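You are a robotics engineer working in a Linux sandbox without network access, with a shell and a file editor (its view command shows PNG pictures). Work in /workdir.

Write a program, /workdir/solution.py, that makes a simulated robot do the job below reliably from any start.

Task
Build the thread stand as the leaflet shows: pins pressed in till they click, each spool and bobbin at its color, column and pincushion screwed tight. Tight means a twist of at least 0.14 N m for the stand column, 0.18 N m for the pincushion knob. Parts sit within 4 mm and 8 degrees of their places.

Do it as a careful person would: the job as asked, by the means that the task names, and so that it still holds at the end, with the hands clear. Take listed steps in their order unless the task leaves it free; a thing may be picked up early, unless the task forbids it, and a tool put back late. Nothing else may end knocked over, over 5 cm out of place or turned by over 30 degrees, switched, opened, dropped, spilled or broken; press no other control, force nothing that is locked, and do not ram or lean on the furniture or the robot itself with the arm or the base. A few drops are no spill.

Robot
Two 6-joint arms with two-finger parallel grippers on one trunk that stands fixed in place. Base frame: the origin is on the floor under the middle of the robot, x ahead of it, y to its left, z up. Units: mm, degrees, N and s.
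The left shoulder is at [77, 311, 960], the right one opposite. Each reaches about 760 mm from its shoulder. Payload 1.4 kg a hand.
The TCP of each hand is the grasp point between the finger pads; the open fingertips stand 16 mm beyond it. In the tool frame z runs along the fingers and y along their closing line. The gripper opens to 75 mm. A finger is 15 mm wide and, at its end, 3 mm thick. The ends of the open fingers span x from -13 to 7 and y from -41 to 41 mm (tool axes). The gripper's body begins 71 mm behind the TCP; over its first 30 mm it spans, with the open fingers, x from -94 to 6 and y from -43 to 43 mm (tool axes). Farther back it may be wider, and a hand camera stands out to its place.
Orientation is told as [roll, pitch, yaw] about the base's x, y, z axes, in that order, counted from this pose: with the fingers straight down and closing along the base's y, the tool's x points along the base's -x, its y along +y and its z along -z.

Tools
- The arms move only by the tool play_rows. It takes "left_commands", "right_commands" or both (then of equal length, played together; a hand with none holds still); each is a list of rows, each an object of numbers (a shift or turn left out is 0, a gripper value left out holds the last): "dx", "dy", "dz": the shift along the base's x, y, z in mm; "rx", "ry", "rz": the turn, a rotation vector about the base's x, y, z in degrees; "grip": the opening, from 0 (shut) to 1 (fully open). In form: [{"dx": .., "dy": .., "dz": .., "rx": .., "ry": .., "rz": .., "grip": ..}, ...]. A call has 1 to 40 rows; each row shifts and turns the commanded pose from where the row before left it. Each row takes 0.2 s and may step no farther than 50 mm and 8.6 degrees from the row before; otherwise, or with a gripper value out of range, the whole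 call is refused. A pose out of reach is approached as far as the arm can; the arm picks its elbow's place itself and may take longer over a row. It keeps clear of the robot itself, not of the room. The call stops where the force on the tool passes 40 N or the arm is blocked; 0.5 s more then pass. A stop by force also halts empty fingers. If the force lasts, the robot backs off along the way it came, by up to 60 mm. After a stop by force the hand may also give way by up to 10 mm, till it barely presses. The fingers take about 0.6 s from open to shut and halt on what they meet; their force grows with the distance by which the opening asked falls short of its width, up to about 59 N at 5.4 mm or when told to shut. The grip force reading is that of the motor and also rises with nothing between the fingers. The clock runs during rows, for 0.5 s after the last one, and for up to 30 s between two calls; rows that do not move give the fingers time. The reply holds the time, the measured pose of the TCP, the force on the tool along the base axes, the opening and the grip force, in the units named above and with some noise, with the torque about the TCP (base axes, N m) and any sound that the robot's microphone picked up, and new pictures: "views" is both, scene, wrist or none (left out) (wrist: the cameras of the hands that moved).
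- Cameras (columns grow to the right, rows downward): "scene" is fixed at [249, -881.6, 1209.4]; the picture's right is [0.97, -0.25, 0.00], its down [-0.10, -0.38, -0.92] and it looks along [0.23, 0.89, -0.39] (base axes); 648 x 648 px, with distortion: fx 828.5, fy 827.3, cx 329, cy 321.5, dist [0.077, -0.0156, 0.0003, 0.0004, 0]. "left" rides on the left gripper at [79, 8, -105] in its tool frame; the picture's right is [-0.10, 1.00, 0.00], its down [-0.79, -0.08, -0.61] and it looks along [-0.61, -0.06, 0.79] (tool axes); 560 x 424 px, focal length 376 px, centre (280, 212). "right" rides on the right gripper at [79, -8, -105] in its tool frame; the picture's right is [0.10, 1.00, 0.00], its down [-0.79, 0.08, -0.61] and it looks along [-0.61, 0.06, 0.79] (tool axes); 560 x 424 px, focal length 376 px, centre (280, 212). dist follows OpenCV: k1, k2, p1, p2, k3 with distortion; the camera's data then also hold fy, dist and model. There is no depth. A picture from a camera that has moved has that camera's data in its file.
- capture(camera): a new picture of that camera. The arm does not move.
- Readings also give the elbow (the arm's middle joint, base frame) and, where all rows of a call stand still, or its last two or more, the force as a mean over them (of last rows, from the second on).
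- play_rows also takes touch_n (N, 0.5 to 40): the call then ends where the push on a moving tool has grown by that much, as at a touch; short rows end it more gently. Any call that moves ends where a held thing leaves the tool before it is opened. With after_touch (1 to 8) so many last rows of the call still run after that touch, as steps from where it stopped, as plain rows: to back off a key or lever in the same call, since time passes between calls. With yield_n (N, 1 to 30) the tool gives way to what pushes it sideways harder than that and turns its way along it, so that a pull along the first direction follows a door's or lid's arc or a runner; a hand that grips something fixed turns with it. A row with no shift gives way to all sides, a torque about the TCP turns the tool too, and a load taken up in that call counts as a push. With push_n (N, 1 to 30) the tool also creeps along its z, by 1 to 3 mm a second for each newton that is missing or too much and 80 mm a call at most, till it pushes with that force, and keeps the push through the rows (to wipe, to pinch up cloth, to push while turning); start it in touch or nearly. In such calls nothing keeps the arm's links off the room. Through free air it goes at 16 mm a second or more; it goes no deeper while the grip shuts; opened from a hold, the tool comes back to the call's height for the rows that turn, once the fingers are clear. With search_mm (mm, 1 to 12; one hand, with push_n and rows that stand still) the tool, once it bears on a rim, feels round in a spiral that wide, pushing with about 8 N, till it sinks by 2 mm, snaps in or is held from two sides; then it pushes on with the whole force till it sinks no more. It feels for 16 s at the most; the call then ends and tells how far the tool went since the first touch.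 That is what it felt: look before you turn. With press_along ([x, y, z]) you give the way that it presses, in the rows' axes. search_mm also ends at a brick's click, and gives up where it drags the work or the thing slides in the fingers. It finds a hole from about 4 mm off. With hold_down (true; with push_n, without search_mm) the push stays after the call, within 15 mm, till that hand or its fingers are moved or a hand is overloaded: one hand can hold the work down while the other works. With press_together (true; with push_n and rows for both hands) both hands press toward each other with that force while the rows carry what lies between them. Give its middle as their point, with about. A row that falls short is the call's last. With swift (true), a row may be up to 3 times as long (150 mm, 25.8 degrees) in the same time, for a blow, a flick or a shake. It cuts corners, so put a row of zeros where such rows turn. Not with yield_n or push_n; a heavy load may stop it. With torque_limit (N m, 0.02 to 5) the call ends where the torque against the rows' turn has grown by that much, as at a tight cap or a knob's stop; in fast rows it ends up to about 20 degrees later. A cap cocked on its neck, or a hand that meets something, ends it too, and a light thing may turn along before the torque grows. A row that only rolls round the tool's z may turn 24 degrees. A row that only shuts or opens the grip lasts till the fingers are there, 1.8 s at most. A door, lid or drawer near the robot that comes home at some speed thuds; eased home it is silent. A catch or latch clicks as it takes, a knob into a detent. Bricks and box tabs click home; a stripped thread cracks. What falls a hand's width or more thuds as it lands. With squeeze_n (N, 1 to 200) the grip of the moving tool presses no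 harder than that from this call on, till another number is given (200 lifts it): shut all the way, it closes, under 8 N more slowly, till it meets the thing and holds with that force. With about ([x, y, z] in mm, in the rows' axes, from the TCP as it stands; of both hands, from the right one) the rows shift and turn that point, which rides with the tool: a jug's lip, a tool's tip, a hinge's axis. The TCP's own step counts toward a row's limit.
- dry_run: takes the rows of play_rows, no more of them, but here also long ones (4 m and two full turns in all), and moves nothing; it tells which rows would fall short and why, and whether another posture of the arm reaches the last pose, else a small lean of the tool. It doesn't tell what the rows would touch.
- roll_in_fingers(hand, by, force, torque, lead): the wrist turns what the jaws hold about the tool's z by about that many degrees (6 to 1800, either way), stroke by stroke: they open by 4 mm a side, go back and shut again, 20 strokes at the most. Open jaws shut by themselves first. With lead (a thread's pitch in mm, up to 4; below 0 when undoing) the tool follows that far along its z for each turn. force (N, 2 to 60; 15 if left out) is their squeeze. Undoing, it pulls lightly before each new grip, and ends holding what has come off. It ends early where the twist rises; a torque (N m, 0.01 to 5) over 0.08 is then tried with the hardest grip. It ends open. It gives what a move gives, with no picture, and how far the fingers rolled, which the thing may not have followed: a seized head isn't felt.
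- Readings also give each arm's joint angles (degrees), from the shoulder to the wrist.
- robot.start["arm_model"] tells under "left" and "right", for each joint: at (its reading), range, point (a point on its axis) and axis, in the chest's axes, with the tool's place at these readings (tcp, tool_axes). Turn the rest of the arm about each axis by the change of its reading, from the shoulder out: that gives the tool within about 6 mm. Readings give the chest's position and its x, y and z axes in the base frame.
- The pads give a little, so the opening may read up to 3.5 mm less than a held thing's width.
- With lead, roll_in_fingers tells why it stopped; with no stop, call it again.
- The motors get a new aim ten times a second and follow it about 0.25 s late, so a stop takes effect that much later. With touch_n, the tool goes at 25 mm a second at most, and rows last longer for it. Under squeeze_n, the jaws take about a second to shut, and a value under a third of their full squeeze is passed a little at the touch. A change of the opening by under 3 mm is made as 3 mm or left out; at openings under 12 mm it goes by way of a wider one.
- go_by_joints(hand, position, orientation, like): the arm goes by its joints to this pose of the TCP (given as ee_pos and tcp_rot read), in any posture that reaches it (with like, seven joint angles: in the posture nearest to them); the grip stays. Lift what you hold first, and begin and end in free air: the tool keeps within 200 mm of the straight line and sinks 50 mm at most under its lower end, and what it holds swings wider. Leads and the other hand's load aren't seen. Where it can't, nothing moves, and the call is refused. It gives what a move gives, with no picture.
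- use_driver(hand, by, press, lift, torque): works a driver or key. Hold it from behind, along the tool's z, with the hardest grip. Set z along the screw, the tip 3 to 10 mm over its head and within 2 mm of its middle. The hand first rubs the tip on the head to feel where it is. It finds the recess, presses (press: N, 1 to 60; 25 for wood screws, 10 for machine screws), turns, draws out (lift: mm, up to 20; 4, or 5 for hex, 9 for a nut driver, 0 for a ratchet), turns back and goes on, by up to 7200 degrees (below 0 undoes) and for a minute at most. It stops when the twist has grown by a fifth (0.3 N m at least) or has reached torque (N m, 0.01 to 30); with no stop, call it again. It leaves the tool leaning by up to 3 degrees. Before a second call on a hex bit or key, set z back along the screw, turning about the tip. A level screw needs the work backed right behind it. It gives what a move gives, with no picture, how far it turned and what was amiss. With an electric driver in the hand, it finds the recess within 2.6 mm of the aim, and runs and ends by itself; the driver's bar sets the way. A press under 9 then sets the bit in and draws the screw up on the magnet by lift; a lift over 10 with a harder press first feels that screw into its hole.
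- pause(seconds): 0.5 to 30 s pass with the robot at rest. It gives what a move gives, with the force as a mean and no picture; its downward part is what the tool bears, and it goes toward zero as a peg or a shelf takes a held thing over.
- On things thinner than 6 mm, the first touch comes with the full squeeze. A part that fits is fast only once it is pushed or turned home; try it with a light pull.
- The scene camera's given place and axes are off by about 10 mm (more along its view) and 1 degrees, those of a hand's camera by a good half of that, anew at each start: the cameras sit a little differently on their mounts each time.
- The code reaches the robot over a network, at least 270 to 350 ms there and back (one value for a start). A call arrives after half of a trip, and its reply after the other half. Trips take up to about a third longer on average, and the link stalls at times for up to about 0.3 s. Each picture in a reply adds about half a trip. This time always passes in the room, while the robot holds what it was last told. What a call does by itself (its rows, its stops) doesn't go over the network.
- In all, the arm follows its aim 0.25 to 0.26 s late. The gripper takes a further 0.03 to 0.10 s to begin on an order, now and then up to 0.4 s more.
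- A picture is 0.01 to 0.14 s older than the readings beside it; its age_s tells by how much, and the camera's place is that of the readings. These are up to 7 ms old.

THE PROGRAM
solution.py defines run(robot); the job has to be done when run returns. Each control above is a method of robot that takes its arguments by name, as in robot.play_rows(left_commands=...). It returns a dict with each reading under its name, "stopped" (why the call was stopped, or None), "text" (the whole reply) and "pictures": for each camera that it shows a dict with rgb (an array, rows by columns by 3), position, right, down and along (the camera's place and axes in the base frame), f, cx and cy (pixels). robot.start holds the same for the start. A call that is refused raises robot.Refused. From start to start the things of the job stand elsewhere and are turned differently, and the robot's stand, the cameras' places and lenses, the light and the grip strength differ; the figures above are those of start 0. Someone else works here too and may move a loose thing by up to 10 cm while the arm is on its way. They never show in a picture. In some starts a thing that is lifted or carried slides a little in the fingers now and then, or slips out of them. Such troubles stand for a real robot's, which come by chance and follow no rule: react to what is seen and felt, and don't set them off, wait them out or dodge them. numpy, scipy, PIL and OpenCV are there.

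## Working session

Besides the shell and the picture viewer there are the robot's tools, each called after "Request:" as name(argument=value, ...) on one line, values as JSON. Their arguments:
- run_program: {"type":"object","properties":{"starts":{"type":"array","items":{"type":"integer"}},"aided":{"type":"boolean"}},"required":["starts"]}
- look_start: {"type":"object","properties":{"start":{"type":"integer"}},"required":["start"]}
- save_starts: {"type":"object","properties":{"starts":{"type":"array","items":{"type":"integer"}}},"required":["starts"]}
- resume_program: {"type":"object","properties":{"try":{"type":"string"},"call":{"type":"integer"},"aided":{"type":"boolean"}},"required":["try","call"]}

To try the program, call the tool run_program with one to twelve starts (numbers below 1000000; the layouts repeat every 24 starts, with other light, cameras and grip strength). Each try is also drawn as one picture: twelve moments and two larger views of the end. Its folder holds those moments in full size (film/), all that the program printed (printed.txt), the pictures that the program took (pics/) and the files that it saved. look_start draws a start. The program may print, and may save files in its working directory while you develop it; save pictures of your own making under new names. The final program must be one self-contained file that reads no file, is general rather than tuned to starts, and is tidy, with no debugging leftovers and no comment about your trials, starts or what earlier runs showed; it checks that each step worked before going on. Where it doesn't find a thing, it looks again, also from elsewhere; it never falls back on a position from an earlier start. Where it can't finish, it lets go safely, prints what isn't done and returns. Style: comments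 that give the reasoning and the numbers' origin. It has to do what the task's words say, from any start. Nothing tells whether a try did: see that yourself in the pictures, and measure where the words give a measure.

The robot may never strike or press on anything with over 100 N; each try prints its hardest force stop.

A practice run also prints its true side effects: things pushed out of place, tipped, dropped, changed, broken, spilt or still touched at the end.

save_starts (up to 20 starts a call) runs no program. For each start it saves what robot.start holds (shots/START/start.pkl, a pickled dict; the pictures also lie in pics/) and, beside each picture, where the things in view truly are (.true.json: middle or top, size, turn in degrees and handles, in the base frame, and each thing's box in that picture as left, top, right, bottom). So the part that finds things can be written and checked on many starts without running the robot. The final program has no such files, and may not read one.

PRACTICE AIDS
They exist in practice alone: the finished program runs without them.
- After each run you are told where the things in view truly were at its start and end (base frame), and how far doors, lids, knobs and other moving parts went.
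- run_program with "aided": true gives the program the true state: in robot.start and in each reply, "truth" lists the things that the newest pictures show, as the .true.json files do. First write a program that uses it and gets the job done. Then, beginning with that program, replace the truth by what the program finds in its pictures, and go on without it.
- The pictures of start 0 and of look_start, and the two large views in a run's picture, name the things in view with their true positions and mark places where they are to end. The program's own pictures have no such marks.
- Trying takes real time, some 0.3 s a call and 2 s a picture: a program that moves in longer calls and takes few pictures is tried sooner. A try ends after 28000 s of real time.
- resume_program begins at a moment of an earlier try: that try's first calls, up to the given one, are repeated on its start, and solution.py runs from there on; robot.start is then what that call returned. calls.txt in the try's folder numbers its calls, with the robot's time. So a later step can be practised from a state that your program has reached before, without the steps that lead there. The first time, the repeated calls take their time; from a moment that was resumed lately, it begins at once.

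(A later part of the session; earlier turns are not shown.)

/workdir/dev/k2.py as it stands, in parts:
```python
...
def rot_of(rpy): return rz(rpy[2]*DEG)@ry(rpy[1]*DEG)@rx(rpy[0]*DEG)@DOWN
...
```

View /workdir/dev/m.png

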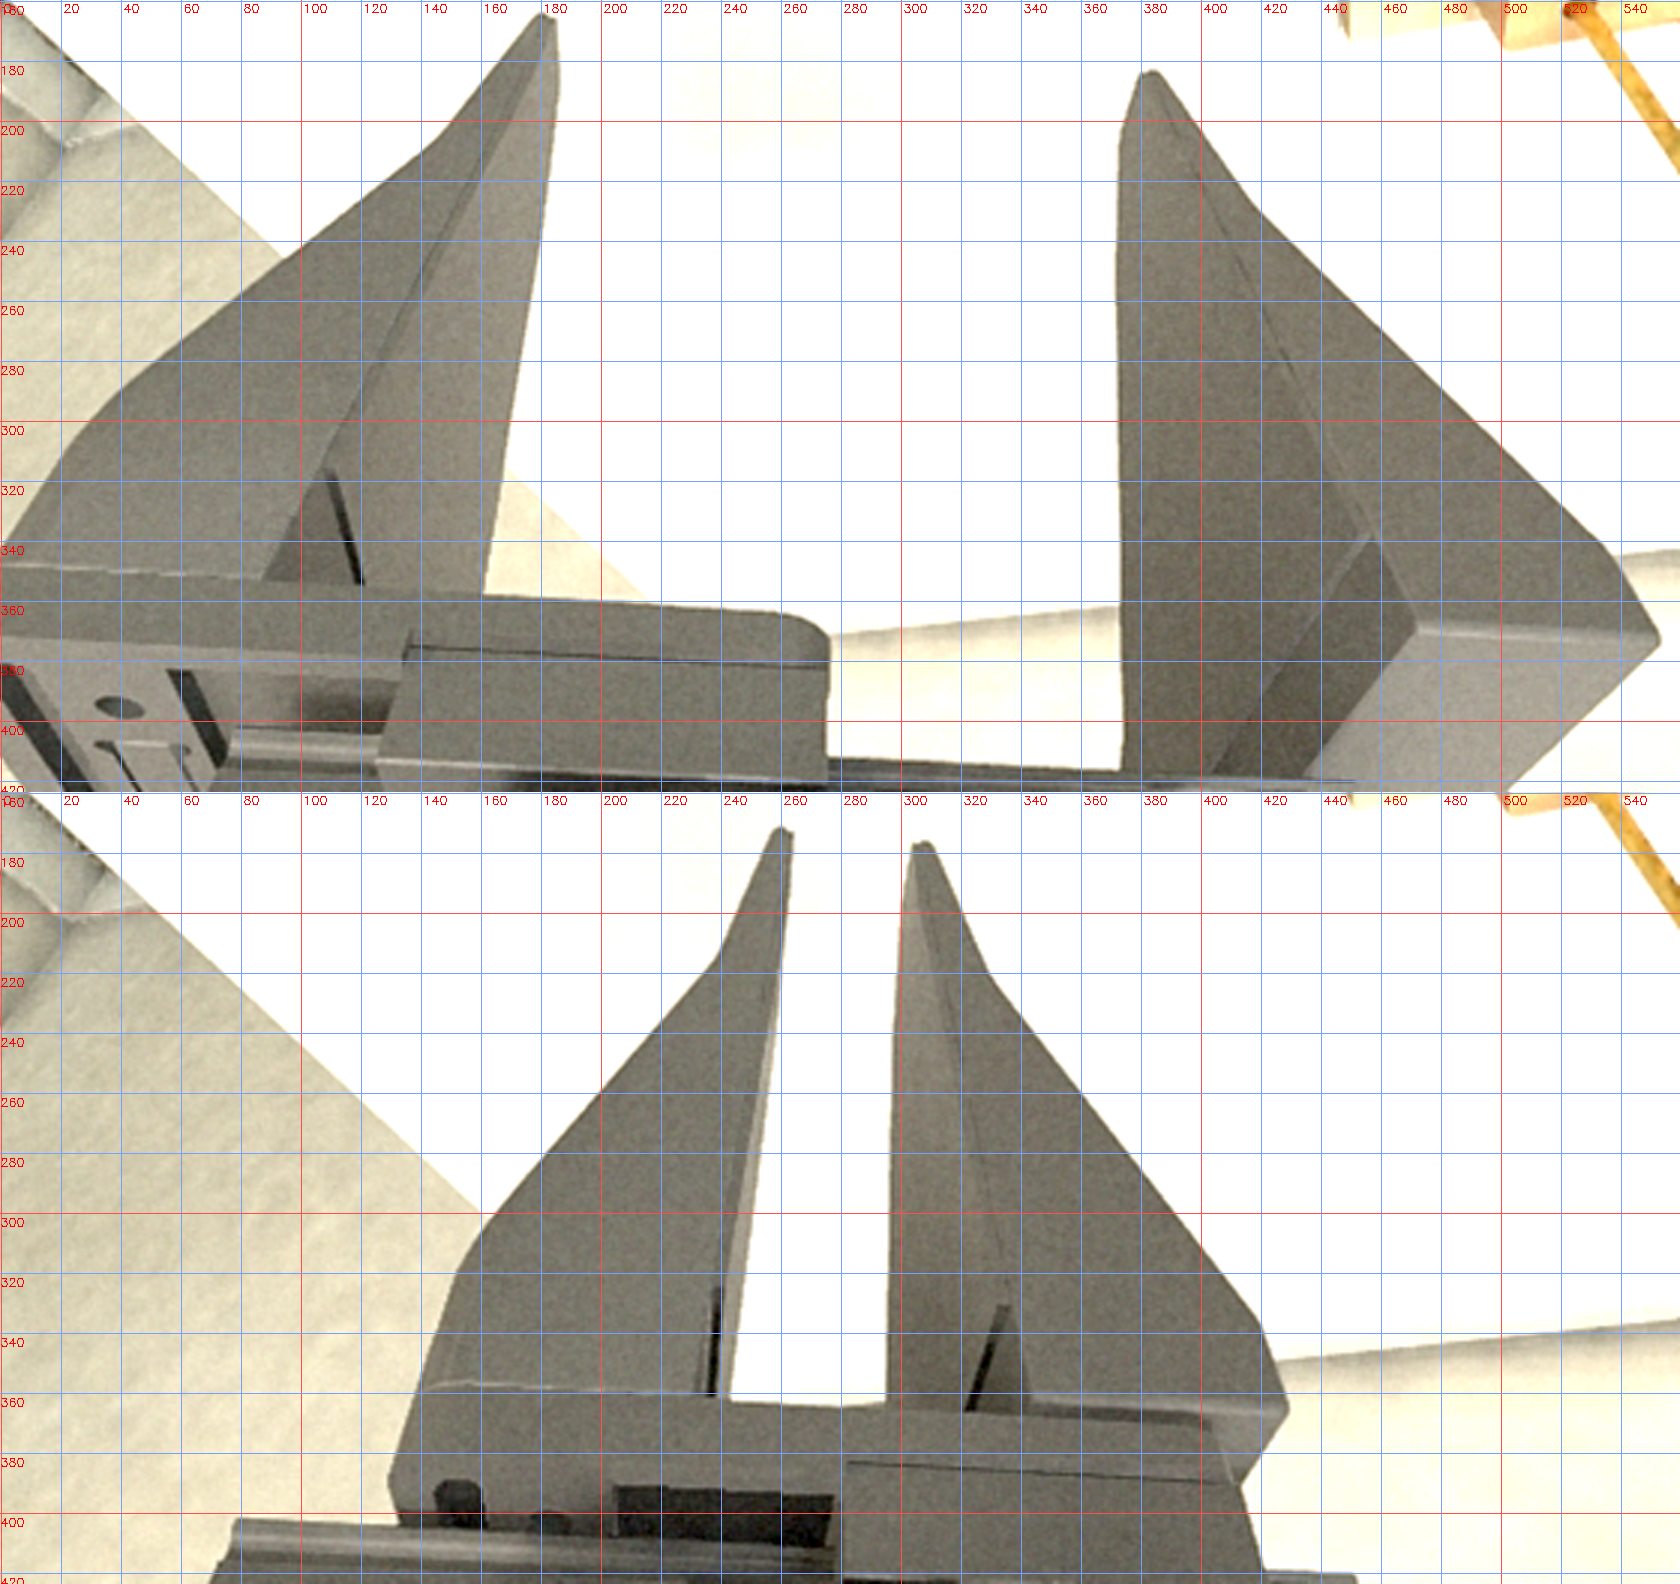

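```bash
cd /workdir; python3 - <<'E'
import sys; sys.path.insert(0,'/workdir/dev')
from k2 import *
Rs=[];ts=[]
for h in ('right','left'):
  Rs=[];ts=[]
  for s in range(24):
    st=pickle.load(open(f'shots/{s}/start.pkl','rb')); p=st['pictures'][h]; R=rot_of(st[h+'_tcp_rot'])
    Rs.append(R.T@np.array([p['right'],p['down'],p['along']]).T); ts.append(R.T@(p['position']-np.array(st[h+'_ee_pos'])))
  print(h,np.mean(Rs,0).T.round(4).tolist(),np.mean(ts,0),np.std(ts,0))
  if h=='right': Rm=Rotation.from_matrix(np.mean(Rs,0)).as_matrix(); tm=np.mean(ts,0)
def ray(u): return Rm@np.array([(u[0]-279.75)/376.1,(u[1]-211.75)/376.1,1])
def tri(a,b,s):
    A=np.c_[ray(a),-ray(b)]; d=np.array([0,s*(74.9-15.1)/2,0]); x=np.linalg.lstsq(A,d,rcond=None)[0]; return tm+ray(a)*x[0]-[0,s*37.45,0]
P=[('tip',(383.5,183),(307,176),1),('kink',(417,228),(330,222),1),('o2',(534,341),(420,338),1),('oc',(553,373),(429,365),1),('ic',(472,368),(344,360),1),('slot',(457,338),(335,331),1),('tip',(181.5,164.5),(260.5,171.5),-1),('kink',(146,205),(238,217),-1),('o2',(30,300),(152,318),-1),('slot',(110,317),(239,325),-1)]
for n,a,b,s in P: print(n,s,tri(a,b,s))
off=(tri(*P[0][1:])+tri(*P[6][1:]))/2; print(off)
for s,U in ((1,[(379,186),(375,200),(372,250),(373,330),(374,410)]),(-1,[(185,168),(185.5,190),(180,240),(168,300),(161,357)])):
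    for u in U:
        r=ray(u); k=(s*37.45+off[1]-tm[1])/r[1]; print(s,tm+k*r)
for u in ((276,372),(276,412),(262,364)):
    r=ray(u); print([ (tm+(z-tm[2])/r[2]*r).round(0) for z in (-65,-71,-80)])
E
```

```text
right [[0.0973, 0.9953, -0.0001], [-0.787, 0.0769, -0.6121], [-0.6092, 0.0597, 0.7908]] [  79.02   -7.74 -103.99] [1.13 0.49 1.14]
left [[-0.0975, 0.9952, -0.0001], [-0.787, -0.0772, -0.6121], [-0.6092, -0.0596, 0.7907]] [  79.15    7.84 -105.42] [1.07 0.74 0.14]
tip 1 [ 3.02  2.6  17.91]
kink 1 [ 1.44  9.23 -6.41]
o2 1 [  1.12  27.45 -48.44]
oc 1 [  1.78  26.74 -57.41]
ic 1 [  2.31   6.77 -57.57]
slot 1 [  3.77   5.24 -50.77]
tip -1 [ 2.92 -0.11 19.26]
kink -1 [ 2.46 -6.23 -6.5 ]
o2 -1 [  0.3  -23.77 -44.64]
slot -1 [  2.78  -2.41 -49.91]
[ 2.97  1.24 18.59]
1 [ 1.46 38.69 17.95]
1 [-5.03 38.69 17.58]
1 [-20.12  38.69   4.56]
1 [-37.9   38.69 -19.96]
1 [-53.75  38.69 -41.82]
-1 [  1.85 -36.21  18.71]
-1 [ -7.19 -36.21  17.14]
-1 [-20.52 -36.21   2.82]
-1 [-28.42 -36.21 -19.48]
-1 [-40.47 -36.21 -33.8 ]
[array([  9.,  -2., -65.]), array([ 20.,  -3., -71.]), array([ 36.,  -4., -80.])]
[array([ -7.,  -0., -65.]), array([  6.,  -1., -71.]), array([ 26.,  -3., -80.])]
[array([ 12.,  -5., -65.]), array([ 22.,  -5., -71.]), array([ 38.,  -6., -80.])]
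```

```bash
cd /workdir && ls . dev src runs && cat src/10_geometry.py
```

```text
.:
dev
pics
runs
shots
solution.py
src
start0

dev:
005_start0.pkl
005_start1.pkl
__pycache__
basefit0.py
calib0.py
col.py
h.py
intr.py
k2.py
kin.py
m.png
m2.png
mont.py
rec.py
show.py
truths.py
ws.py

runs:
002_start1
004_start0
005_start0
005_start1
006_start5
007_start3
008_start3
009_start10
009_start14
009_start20
009_start4
009_start8
009_start9

src:
10_geometry.py
import math

import cv2
import numpy as np
from scipy.ndimage import map_coordinates
from scipy.optimize import least_squares
from scipy.spatial.transform import Rotation

# ---------------------------------------------------------------------------
# Geometry. Lengths are in mm and angles in radians. A pose is a pair (p, R).
# ---------------------------------------------------------------------------

DEG = math.pi / 180
UP = np.array([0.0, 0.0, 1.0])


class Trouble(Exception):
    """A step did not work; the caller may look again and try anew."""


def rot_x(a):
    c, s = math.cos(a), math.sin(a)
    return np.array([[1, 0, 0], [0, c, -s], [0, s, c]])


def rot_y(a):
    c, s = math.cos(a), math.sin(a)
    return np.array([[c, 0, s], [0, 1, 0], [-s, 0, c]])


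def rot_z(a):
    c, s = math.cos(a), math.sin(a)
    return np.array([[c, -s, 0], [s, c, 0], [0, 0, 1]])


def norm(v):
    return math.sqrt(float(np.dot(v, v)))


def unit(v):
    return np.asarray(v, float) / max(norm(v), 1e-12)


def cross(a, b):
    return np.array([a[1] * b[2] - a[2] * b[1], a[2] * b[0] - a[0] * b[2], a[0] * b[1] - a[1] * b[0]])


def turn(v):
    """The rotation matrix of a rotation vector."""
    a = norm(v)
    if a < 1e-12:
        return np.eye(3)
    x, y, z = v[0] / a, v[1] / a, v[2] / a
    k = np.array([[0, -z, y], [z, 0, -x], [-y, x, 0]])
    return np.eye(3) + math.sin(a) * k + (1 - math.cos(a)) * k @ k


def turn_of(R):
    """The rotation vector of a rotation matrix."""
    v = np.array([R[2, 1] - R[1, 2], R[0, 2] - R[2, 0], R[1, 0] - R[0, 1]]) / 2
    s, c = norm(v), (R[0, 0] + R[1, 1] + R[2, 2] - 1) / 2
    if c < -0.99:
        return Rotation.from_matrix(R).as_rotvec()
    return v if s < 1e-12 else v * (math.atan2(s, c) / s)


def angle(a, b):
    return math.atan2(norm(cross(a, b)), float(np.dot(a, b)))


def swing(a, b):
    """The least rotation that takes direction a to direction b."""
    return turn(unit(cross(a, b)) * angle(a, b))


def across(axis):
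    """Two unit vectors square to an axis and to each other."""
    u = unit(cross(axis, UP if abs(axis[2]) < 0.9 else np.array([0.0, -1.0, 0.0])))
    return u, cross(axis, u)


def heading(a):
    return np.array([math.cos(a), math.sin(a), 0.0])


def wrap(a):
    return (a + math.pi) % (2 * math.pi) - math.pi


def at_height(p, z):
    return np.array([p[0], p[1], float(z)])


def apart(a, b):
    """Distance on the table, heights aside."""
    return math.hypot(a[0] - b[0], a[1] - b[1])


# ---------------------------------------------------------------------------
# Kinematics. Link lengths and joint ranges are those of robot.start["arm_model"].
# The joints are: yaw, shoulder, elbow, wrist pitch, wrist yaw, roll. Signs are
# chosen so that the same formulas serve both arms.
# ---------------------------------------------------------------------------

FINGERS_DOWN = np.diag([-1.0, 1.0, -1.0])
FLANGE = np.array([[0.0, 0.0, 1.0], [0.0, 1.0, 0.0], [-1.0, 0.0, 0.0]])
SHOULDER_OUT, UPPER_ARM, FOREARM, FOREARM_RISE, WRIST = 20.0, 264.0, 245.0, 60.0, 74.0
WRIST_TO_TCP = np.array([44.0, 0.0, 166.3])
# Planning stays some degrees inside the ranges, and off the stretched elbow (at
# 14 degrees), since commands lead the joints by their friction.
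JOINT_LOW = np.array([-120, -80, 27, -83, -80, -113]) * DEG
JOINT_HIGH = np.array([120, 110, 168, 84, 80, 113]) * DEG


def forward(root, q):
    """Pose of the TCP for joint angles q of the arm that stands at root."""
    yaw = rot_z(q[0])
    fore = q[1] + q[2] - math.pi / 2
    pitch = fore + q[3]
    out = (SHOULDER_OUT + UPPER_ARM * math.sin(q[1]) + FOREARM * math.cos(fore)
           + FOREARM_RISE * math.sin(fore) + WRIST * math.cos(pitch))
    up = (UPPER_ARM * math.cos(q[1]) - FOREARM * math.sin(fore)
          + FOREARM_RISE * math.cos(fore) - WRIST * math.sin(pitch))
    R = yaw @ rot_y(pitch) @ rot_z(q[4]) @ rot_x(q[5]) @ FLANGE
    return root + yaw[:, 0] * out + UP * up + R @ WRIST_TO_TCP, R


def inverse(root, p, R):
    """Joint angles (elbow up) for a pose of the TCP, or None if it is too far."""
    w = p - R @ WRIST_TO_TCP - root
    yaw = math.atan2(w[1], w[0])
    m = rot_z(-yaw) @ R @ FLANGE.T
    pitch = wrap(math.atan2(-m[2, 0], m[0, 0]) - math.pi / 2) + math.pi / 2
    out = math.hypot(w[0], w[1]) - SHOULDER_OUT - WRIST * math.cos(pitch)
    up = w[2] + WRIST * math.sin(pitch)
    fore = math.hypot(FOREARM, FOREARM_RISE)
    k = (out * out + up * up - UPPER_ARM ** 2 - fore ** 2) / (2 * UPPER_ARM * fore)
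    if abs(k) > 1:
        return None
    bend = math.acos(k)
    shoulder = math.atan2(out, up) - math.atan2(fore * math.sin(bend), UPPER_ARM + fore * k)
    elbow = bend + math.atan2(FOREARM_RISE, FOREARM)
    return np.array([yaw, shoulder, elbow, pitch - (shoulder + elbow - math.pi / 2),
                     math.asin(max(-1.0, min(1.0, m[1, 0]))), math.atan2(-m[1, 2], m[1, 1])])


def jacobian(q):
    """Shift (mm) and turn of the TCP for a radian of each joint."""
    p, R = forward(np.zeros(3), q)
    columns = []
    for step in np.eye(6) * 1e-5:
        p1, R1 = forward(np.zeros(3), q + step)
        columns.append(np.r_[p1 - p, turn_of(R1 @ R.T)] / 1e-5)
    return np.array(columns).T


def tool_rotation(azimuth, tilt, roll=0.0):
    """Fingers down, then leaning their tips by tilt toward the given azimuth."""
    return rot_z(azimuth) @ rot_y(-tilt) @ rot_z(roll) @ FINGERS_DOWN
```

```bash
cd /workdir && cat dev/k2.py dev/basefit0.py dev/calib0.py dev/col.py dev/show.py dev/rec.py; cat solution.py
```

```text
import sys,pickle,time,math
import numpy as np
from scipy.spatial.transform import Rotation
np.set_printoptions(precision=2,suppress=True,linewidth=200)
DEG=math.pi/180
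def rx(a): c,s=math.cos(a),math.sin(a); return np.array([[1,0,0],[0,c,-s],[0,s,c]])
def ry(a): c,s=math.cos(a),math.sin(a); return np.array([[c,0,s],[0,1,0],[-s,0,c]])
def rz(a): c,s=math.cos(a),math.sin(a); return np.array([[c,-s,0],[s,c,0],[0,0,1]])
def expm(v):
    a=math.sqrt(v[0]*v[0]+v[1]*v[1]+v[2]*v[2])
    if a<1e-12: return np.eye(3)
    x,y,z=v[0]/a,v[1]/a,v[2]/a; K=np.array([[0,-z,y],[z,0,-x],[-y,x,0]])
    return np.eye(3)+math.sin(a)*K+(1-math.cos(a))*K@K
def logm(R): return Rotation.from_matrix(R).as_rotvec()
DOWN=np.diag([-1.,1,-1]); FLANGE=np.array([[0,0,1.],[0,1,0],[-1,0,0]])
def rot_of(rpy): return rz(rpy[2]*DEG)@ry(rpy[1]*DEG)@rx(rpy[0]*DEG)@DOWN
UP,FORE,RISE,WR,TOOL=264.,245.,60.,74.,np.array([44.,0,166.3])
LO=np.array([-140,-88,2,-88,-88,-118])*DEG; HI=np.array([140,118,175,88,88,118])*DEG
def fk(root,q):
    A=rz(q[0]); a=q[1]; b=a+q[2]-math.pi/2; c=b+q[3]
    r=20+UP*math.sin(a)+FORE*math.cos(b)+RISE*math.sin(b)+WR*math.cos(c); z=UP*math.cos(a)-FORE*math.sin(b)+RISE*math.cos(b)-WR*math.sin(c)
    R=A@ry(c)@rz(q[4])@rx(q[5])@FLANGE
    return root+A[:,0]*r+[0,0,z]+R@TOOL,R
def ik(root,p,R):
    w=p-R@TOOL-root; q0=math.atan2(w[1],w[0]); M=rz(-q0)@R@FLANGE.T
    q4=math.asin(max(-1,min(1,M[1,0]))); c=math.atan2(-M[2,0],M[0,0]); q5=math.atan2(-M[1,2],M[1,1])
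    if c<-math.pi/2: c+=2*math.pi
    r=math.hypot(w[0],w[1])-20-WR*math.cos(c); z=w[2]+WR*math.sin(c); F=math.hypot(FORE,RISE)
    k=(r*r+z*z-UP*UP-F*F)/(2*UP*F)
    if abs(k)>1: return None
    e=math.acos(k); a=math.atan2(r,z)-math.atan2(F*math.sin(e),UP+F*k); q2=e+math.atan2(RISE,FORE)
    return np.array([q0,a,q2,c-(a+q2-math.pi/2),q4,q5])
def jac(root,q):
    p,R=fk(root,q); J=np.zeros((6,6))
    for i in range(6):
        d=q.copy(); d[i]+=1e-5; p1,R1=fk(root,d); S=R1@R.T; J[:3,i]=(p1-p)/1e-5; J[3:,i]=np.array([S[2,1],S[0,2],S[1,0]])/1e-5
    return J
KEYS=('dx','dy','dz','rx','ry','rz')
class A2:
    def __init__(s,robot,h,log):
        s.r=robot;s.h=h;s.log=log;s.root=np.array([60.,300 if h=='left' else -300,960]); s.take(robot.start); s.qc=s.q.copy()
        s.c=np.array([0,-.3,-.1,0,0,0])*DEG; s.hw=np.array([.45,1.6,1.0,1.0,.7,.7])*DEG
    def take(s,r):
        s.last=r;h=s.h;s.p=np.array(r[h+'_ee_pos']);s.R=rot_of(r[h+'_tcp_rot']);s.q=ik(s.root,s.p,s.R);s.F=np.array(r[h+'_contact_force']);s.w=r[h+'_gripper_width']
    def play(s,Q,tag='',**kw):
        pa,Ra=fk(s.root,s.qc); rows=[]
        for q in Q:
            pb,Rb=fk(s.root,q); rows.append(dict(zip(KEYS,map(float,np.r_[pb-pa,logm(Rb@Ra.T)/DEG])))); pa,Ra=pb,Rb
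        q0=s.q.copy(); r=s.r.play_rows(**{s.h+'_commands':rows},**kw); s.take(r); s.qc=Q[-1].copy()
        s.log.append(dict(h=s.h,tag=tag,Q=np.array(Q),q0=q0,q=s.q.copy(),r=r)); return r
    def ramp(s,qa,qb,mm=30,deg=5):
        pa,Ra=fk(s.root,qa);pb,Rb=fk(s.root,qb); n=int(max(np.linalg.norm(pb-pa)/mm,np.abs(qb-qa).max()/DEG/deg,np.linalg.norm(logm(Rb@Ra.T))/DEG/deg))+1
        return [qa+(qb-qa)*i/n for i in range(1,n+1)]
    def ori(s,p,tilt,az=0,roll=0):
        return rz(math.atan2(p[1]-s.root[1],p[0]-60)+az*DEG)@ry(-tilt*DEG)@rz(roll*DEG)@DOWN
import sys; sys.path.insert(0,'/workdir/dev')
from h import *
import cv2
from scipy.optimize import least_squares
from scipy.ndimage import map_coordinates
COL=['red','yellow','green','blue','purple']
HUE={'red':(350,12),'yellow':(41,60),'green':(85,150),'blue':(205,235),'purple':(255,310)}
def wb(rgb):
    f=rgb.astype(np.float32); mx=f.max(2); mn=f.min(2); m=((mx-mn)<0.25*mx)&(mx>np.percentile(mx,60))
    w=np.median(f[m],0); return f/w
def masks(img):
    hsv=cv2.cvtColor(cv2.GaussianBlur(img,(0,0),1),cv2.COLOR_RGB2HSV); H,S,V=hsv[...,0],hsv[...,1],hsv[...,2]
    o={}
    for c,(a,b) in HUE.items(): o[c]=(((H-a)%360)<((b-a)%360))&(S>(0.6 if c in('yellow','red') else 0.3))&(V>0.15)
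    return o
def proj(K,R,t,X):
    Y=(X-t)@R; return Y[:,:2]/Y[:,2:]*K[0]+K[1:]
def discs(G): 
    a=np.radians(G[2:7]); return np.c_[G[0]*np.cos(a),G[0]*np.sin(a),np.zeros(5)]
G0=np.array([58,18,-60,-120,-180,-240,-300.])
def init(p,base,yaw):
    img=wb(p['rgb']); M=masks(img); K=np.array([p['f'],p['cx'],p['cy']])
    Rc=np.array([p['right'],p['down'],p['along']]).T; Rc=Rot.from_matrix(Rc).as_matrix(); tc=np.array(p['position'])
    Rb=RZ(yaw-90); R=Rb.T@Rc; t=Rb.T@(tc-np.r_[base[:2],770])
    uv=proj(K,R,t,discs(G0)); P=[];Q=[]
    for i,c in enumerate(COL):
        n,lab,st,ce=cv2.connectedComponentsWithStats(M[c].astype(np.uint8))
        k=[j for j in range(1,n) if st[j,4]>300 and np.linalg.norm(ce[j]-uv[i])<60]
        if k: j=min(k,key=lambda j:np.linalg.norm(ce[j]-uv[i])); P.append(discs(G0)[i]);Q.append(ce[j])
    if len(P)<4: return None
    P=np.array(P);Q=np.array(Q)
    x=least_squares(lambda x:np.r_[(proj(K,rotv(x[:3])@R,t+x[3:],P)-Q).ravel(),x[:3]*10],np.zeros(6),loss='soft_l1').x
    return img,K,rotv(x[:3])@R,t+x[3:],R,t
def edges(img,K,R,t,G,w):
    out=[]
    circ=[(discs(G)[i],G[1],40) for i in range(5)]+[(np.zeros(3),82,120)]
    for ci,(c,r,n) in enumerate(circ):
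        a=np.arange(n)*2*np.pi/n; d=np.c_[np.cos(a),np.sin(a),0*a]; u=proj(K,R,t,c+r*d); tg=proj(K,R,t,c+r*d+0.1*np.c_[-d[:,1],d[:,0],0*a])-u
        nn=np.c_[tg[:,1],-tg[:,0]]; nn/=np.linalg.norm(nn,axis=1)[:,None]
        s=np.arange(-w,w+.01,0.5); S=u[:,None]+nn[:,None]*s[:,None]
        pr=np.stack([map_coordinates(img[...,k],[S[...,1],S[...,0]],order=1,cval=np.nan) for k in range(3)],-1)
        g=np.linalg.norm(pr[:,3:]-pr[:,:-3],axis=2); ss=(s[3:]+s[:-3])/2
        for k in range(n):
            if np.isnan(g[k]).any() or pr[k].max(1).min()<0.3: continue
            if ci==5 and d[k]@(t-c-r*d[k])>-10: continue
            j=g[k].argmax()
            if g[k,j]<0.06 or j<2 or j>len(ss)-3: continue
            ww=np.clip(g[k,j-2:j+3]-0.4*g[k,j],0,None); e=ww@ss[j-2:j+3]/ww.sum()
            out.append((ci,a[k],*(u[k]+nn[k]*e),*nn[k]))
    return np.array(out)
def res(E,K,R,t,G):
    ci=E[:,0].astype(int); C=np.vstack([discs(G),np.zeros(3)])[ci]; r=np.where(ci==5,82,G[1])
    X=C+r[:,None]*np.c_[np.cos(E[:,1]),np.sin(E[:,1]),0*r]
    return ((proj(K,R,t,X)-E[:,2:4])*E[:,4:6]).sum(1)
def refine(img,K,R,t,G):
    for w in (8,5,3):
        E=edges(img,K,R,t,G,w)
        x=least_squares(lambda x:res(E,K,rotv(x[:3])@R,t+x[3:],G),np.zeros(6),loss='soft_l1',f_scale=0.4,x_scale=[.004]*3+[1]*3).x
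        R,t=rotv(x[:3])@R,t+x[3:]
    return R,t,E
if __name__=='__main__':
  for run in ('005_start1','005_start0'):
    log=pickle.load(open(f'runs/{run}/log.pkl','rb')); V=[]
    for l in log:
        if l['tag']!='view': continue
        b=[t for t in l['r']['truth'] if 'base' in t['name']][0]
        o=init(l['r']['pictures'][l['h']],np.array(b['centre']),b['yaw'])
        if o: V.append([l,*o])
    G=G0.copy()
    for it in range(3):
        for v in V: v[3],v[4],E=refine(*v[1:5],G); v[7:]=[E]
        def f(x):
            g=np.r_[x[:2],x[2:4],-180,x[4:6]]; return np.concatenate([res(v[7],np.r_[x[6:9]],rotv(x[9+6*i:12+6*i])@v[3],v[4]+x[12+6*i:15+6*i],g) for i,v in enumerate(V[::3])])
        x=least_squares(f,np.r_[G[:4],G[5:],V[0][2],np.zeros(6*len(V[::3]))],loss='soft_l1',f_scale=0.4,x_scale='jac',max_nfev=15).x
        G=np.r_[x[:4],-180,x[4:6]]; print(run,len(V),G,x[6:9],np.median(np.abs(f(x))))
    pickle.dump([(dict(v[0],r={k:w for k,w in v[0]['r'].items() if k!='pictures'}),*v[2:7]) for v in V],open(f'dev/{run}.pkl','wb'))
    for v in V:
        l,img,K,R,t,Rr,tr,E=v; print(l['h'],np.degrees(logv(R@Rr.T)),t-tr,len(E),np.median(np.abs(res(E,K,R,t,G))).round(2))
import sys; sys.path.insert(0,'/workdir/dev')
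from h import *
from scipy.optimize import least_squares
for run,s in (('005_start1',1),('005_start0',0)):
  st=pickle.load(open(f'shots/{s}/start.pkl','rb'))
  V=pickle.load(open(f'dev/{run}.pkl','rb'))
  for h in('right','left'):
    k=Kin(st,h); D=[]
    for l,K,R,t,Rr,tr in V:
        if l['h']!=h: continue
        r=l['r']; b=[x for x in r['truth'] if 'base' in x['name']][0]; Rb=RZ(b['yaw']-90); tb=np.r_[b['centre'][:2],770]
        p=np.array(r[h+'_ee_pos']);Rt=rot_of(r[h+'_tcp_rot']); Rc=Rb@Rr; tc=Rb@tr+tb
        D.append([p,Rt,Rc,tc,Rb@R,Rb@t+tb,np.radians(r[h+'_joint angles'])[U],l['cp'],l['cR']])
    Rm=Rot.from_matrix([d[1].T@d[2] for d in D]).mean().as_matrix(); tm=np.mean([d[1].T@(d[3]-d[0]) for d in D],0)
    print(run,h,'mount',tm,np.std([d[1].T@(d[3]-d[0]) for d in D],0), 'fk vs reading',np.abs([k.fk(d[6])[0]-d[0] for d in D]).mean(0))
    for d in D:
        d[6]=k.ik(d[3]-d[2]@Rm.T@tm,d[2]@Rm.T,d[6])[0]; d.append(k.ik(d[7],d[8],d[6])[0]-d[6])
    def model(x,d):
        p,R,J,P=k.fk(d[6],True)
        tau=J[3:].T@np.cross((P[4]-P[1])*[1,1,0],[0,0,-1.]); tau=np.array([0,(P[4]-P[1])[:2]@(P[4]-P[0])[:2]/np.linalg.norm((P[4]-P[0])[:2])/400,np.linalg.norm((P[4]-P[2])[:2])/400,np.linalg.norm((p-P[3])[:2])/200,0,0])
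        p,R=k.fk(d[6]+np.radians(x[:6]+x[18:24]*np.clip(d[9]/np.radians(.3),-1,1)+x[24:30]*tau)); Rw=rotv(np.radians(x[6:9])); c=np.array([500,0,770.])
        return Rw@R@Rm@rotv(np.radians(x[12:15])),Rw@(p+R@(tm+x[15:18])-c)+c+x[9:12]
    def f(x):
        o=[]
        for d in D:
            R,t=model(x,d); X=np.array([*b['centre'][:2],770.])
            o.append(np.r_[np.degrees(logv(R@d[4].T))/0.2,(d[4].T@(X-d[5])-R.T@(X-t))/0.4])
        return np.array(o)
    for name,sig in (('world+mount',[0]*6+[5]*3+[20]*3+[1]*3+[5]*3+[0]*12),('joints+mount',[4]*6+[0]*3+[20]*3+[1]*3+[5]*3+[0]*12),('all',[4]*6+[3]*3+[20]*3+[1]*3+[5]*3+[0]*12),('+backlash',[4]*6+[3]*3+[20]*3+[1]*3+[5]*3+[.5]*6+[0]*6),('+flex',[4]*6+[3]*3+[20]*3+[1]*3+[5]*3+[.5]*6+[2]*6)):
        sig=np.array(sig,float); u=sig>0
        def full(y): x=np.zeros(30); x[u]=y*sig[u]; return x
        y=least_squares(lambda y:np.r_[f(full(y)).ravel(),y],np.zeros(u.sum()),max_nfev=10).x; x=full(y); r=f(x)
        print('  %-12s'%name,'rms deg',(r[:,:3]*.2).std(0),'mm',(r[:,3:]*.4).std(0))
        if name in('joints+mount','+flex'): print('      dq',x[:6],'world',x[6:12],'mount',x[12:18],'\n      bl',x[18:24],'flex',x[24:])
import sys; sys.path.insert(0,'/workdir/dev')
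from show import *
import glob
def white(rgb):
    f=rgb[::4,::4].reshape(-1,3).astype(np.float32)+1; f=f[f[:,1]>0.55*np.percentile(f[:,1],90)]
    c=np.log(f[:,[0,2]]/f[:,1:2]); m=(np.abs(c[:,0])<.2)&(c[:,1]>-.27)&(c[:,1]<.25)
    return np.median(f[m],0),m.mean()
H=[]
for s in range(24):
    st=pickle.load(open(f'shots/{s}/start.pkl','rb'))
    print(s,[white(st['pictures'][h]['rgb'])[0].round() for h in('left','right')],end=' | ' if s%2==0 else '\n')
ims=[]
for s in (4,8,9,10,14,20):
    V=pickle.load(open(f'runs/009_start{s}/views.pkl','rb'))
    for h in ('left','right'):
        P=[]
        for v in V:
            if v['h']!=h: continue
            i=cv2.imdecode(v['pic']['rgb'],1); w,_=white(i); f=cv2.GaussianBlur(i.astype(np.float32),(0,0),1)/w
            hsv=cv2.cvtColor(f,cv2.COLOR_RGB2HSV)[:230].reshape(-1,3); P.append(hsv[hsv[:,2]>.2])
        P=np.vstack(P); hh=np.histogram2d(P[:,1],(P[:,0]+40)%360,[100,360],[[0,1],[0,360]])[0]
        im=cv2.applyColorMap(np.clip(np.log1p(hh)*28,0,255).astype(np.uint8),cv2.COLORMAP_JET)[...,::-1]
        im=cv2.resize(im,None,fx=2,fy=2,interpolation=0)
        for a in range(0,360,20): cv2.line(im,((a+40)%360*2,0),((a+40)%360*2,8),(255,255,255)); cv2.putText(im,str(a),((a+40)%360*2-8,196),0,.3,(255,255,255))
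        for k in range(1,5): cv2.line(im,(0,k*40),(720,k*40),(90,90,90))
        ims.append(im)
grid(ims,2)
import cv2,numpy as np,pickle,sys
def grid(ims,cols,out='/workdir/dev/m.png',scale=1,flip=False):
    ims=[np.ascontiguousarray(i[::-1,::-1] if flip else i) for i in ims]
    if scale!=1: ims=[cv2.resize(i,None,fx=scale,fy=scale,interpolation=cv2.INTER_AREA if scale<1 else cv2.INTER_CUBIC) for i in ims]
    h=max(i.shape[0] for i in ims); w=max(i.shape[1] for i in ims); rows=(len(ims)+cols-1)//cols
    M=np.zeros((rows*h,cols*w,3),np.uint8)
    for k,i in enumerate(ims): M[k//cols*h:k//cols*h+i.shape[0],k%cols*w:k%cols*w+i.shape[1]]=i
    cv2.imwrite(out,M[...,::-1])
"""Recording proxy for development."""
import pickle,sys,time,cv2,numpy as np
class Rec:
    def __init__(s,robot): s._r=robot; s.start=robot.start; s.Refused=robot.Refused; s.log=[]; s.tag=''; s.truth=robot.start.get('truth'); s.t=0; s.n=0
    def __getattr__(s,n):
        f=getattr(s._r,n)
        def g(**kw):
            r=f(**kw); s.n+=1; s.truth=r.get('truth',s.truth); s.t=r.get('time_s',s.t)
            s.log.append((n,s.tag,kw,{k:v for k,v in r.items() if k!='pictures'})); return r
        return g
import sys; sys.path.insert(0,'/workdir/dev')
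import pickle,time
exec(open('/workdir/src/10_geometry.py').read())
from k2 import A2
def run(robot):
    sys.stdout=open('out.txt','w'); t0=time.time()
    log=[]; T=robot.start['truth']
    base=np.array([t['centre'] for t in T if 'base' in t['name']][0])
    arms=[A2(robot,h,log) for h in ('left','right')]
    def go(A,p,R,tag,grip=None):
        q=inverse(A.root,p,R)
        if q is None or (q<JOINT_LOW).any() or (q>JOINT_HIGH).any(): print('no',tag,p); return False
        if grip is not None: robot.play_rows(**{A.h+'_commands':[{'grip':grip}]})
        A.play(A.ramp(A.qc,q,35,6)+[q]*2,tag,views='wrist'); log[-1]['qc']=q; return True
    def look(A,t,dist,az,tilt,roll,tag,zmin=900):
        az=math.atan2(t[1]-A.root[1],t[0]-60)+az*DEG
        for tl in range(tilt,60,5):
            R=tool_rotation(az,tl*DEG,roll*DEG); p=t-dist*R@[-math.sin(22*DEG),0,math.cos(22*DEG)]-R@[79,0,-105]
            p[2]=max(p[2],zmin)
            if go(A,p,R,tag): return
    try:
        for A,s in zip(arms,(1,-1)):
            home=A.qc.copy()
            for x,y,z,az,tilt,g in ((330,300,950,0,0,None),(370,430,940,-25,5,None),(390,200,940,30,5,None),(350,200,950,-35,5,None)):
                go(A,np.array([x,y*s,z],float),tool_rotation(az*s*DEG,tilt*DEG),'over',g)
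            b=at_height(base,770)
            for dist,az,tilt,roll in ((300,0,5,0),(290,30,25,-45),(290,-30,25,45),(300,30,20,20),(300,-30,20,-20)):
                look(A,b,dist,az*s,tilt,roll*s,'base',910)
            pins=[t['centre'] for t in T if 'pin' in t['name']]
            if s>0: ts=[np.mean([t['centre'] for t in T if n in t['name']],0) for n in ('bobbin','embroid')]
            else: ts=[np.mean(pins,0)+[-90,-10,-20],np.mean(pins,0)+[-40,-90,-10]]
            for t,az in zip(ts,(35,-35)): look(A,t,260,az*s,10,0,'near',900)
            A.play(A.ramp(A.qc,home,35,6))
    finally:
        V=[dict(h=l['h'],tag=l['tag'],q=l['q'],qc=l['qc'],pic=dict(l['r']['pictures'][l['h']],rgb=cv2.imencode('.png',l['r']['pictures'][l['h']]['rgb'])[1]),r={k:v for k,v in l['r'].items() if k!='pictures'}) for l in log if 'qc' in l]
        pickle.dump(V,open('views.pkl','wb')); print('real',t0,time.time()-t0,log[-1]['r']['time_s']); sys.stdout.flush()
```

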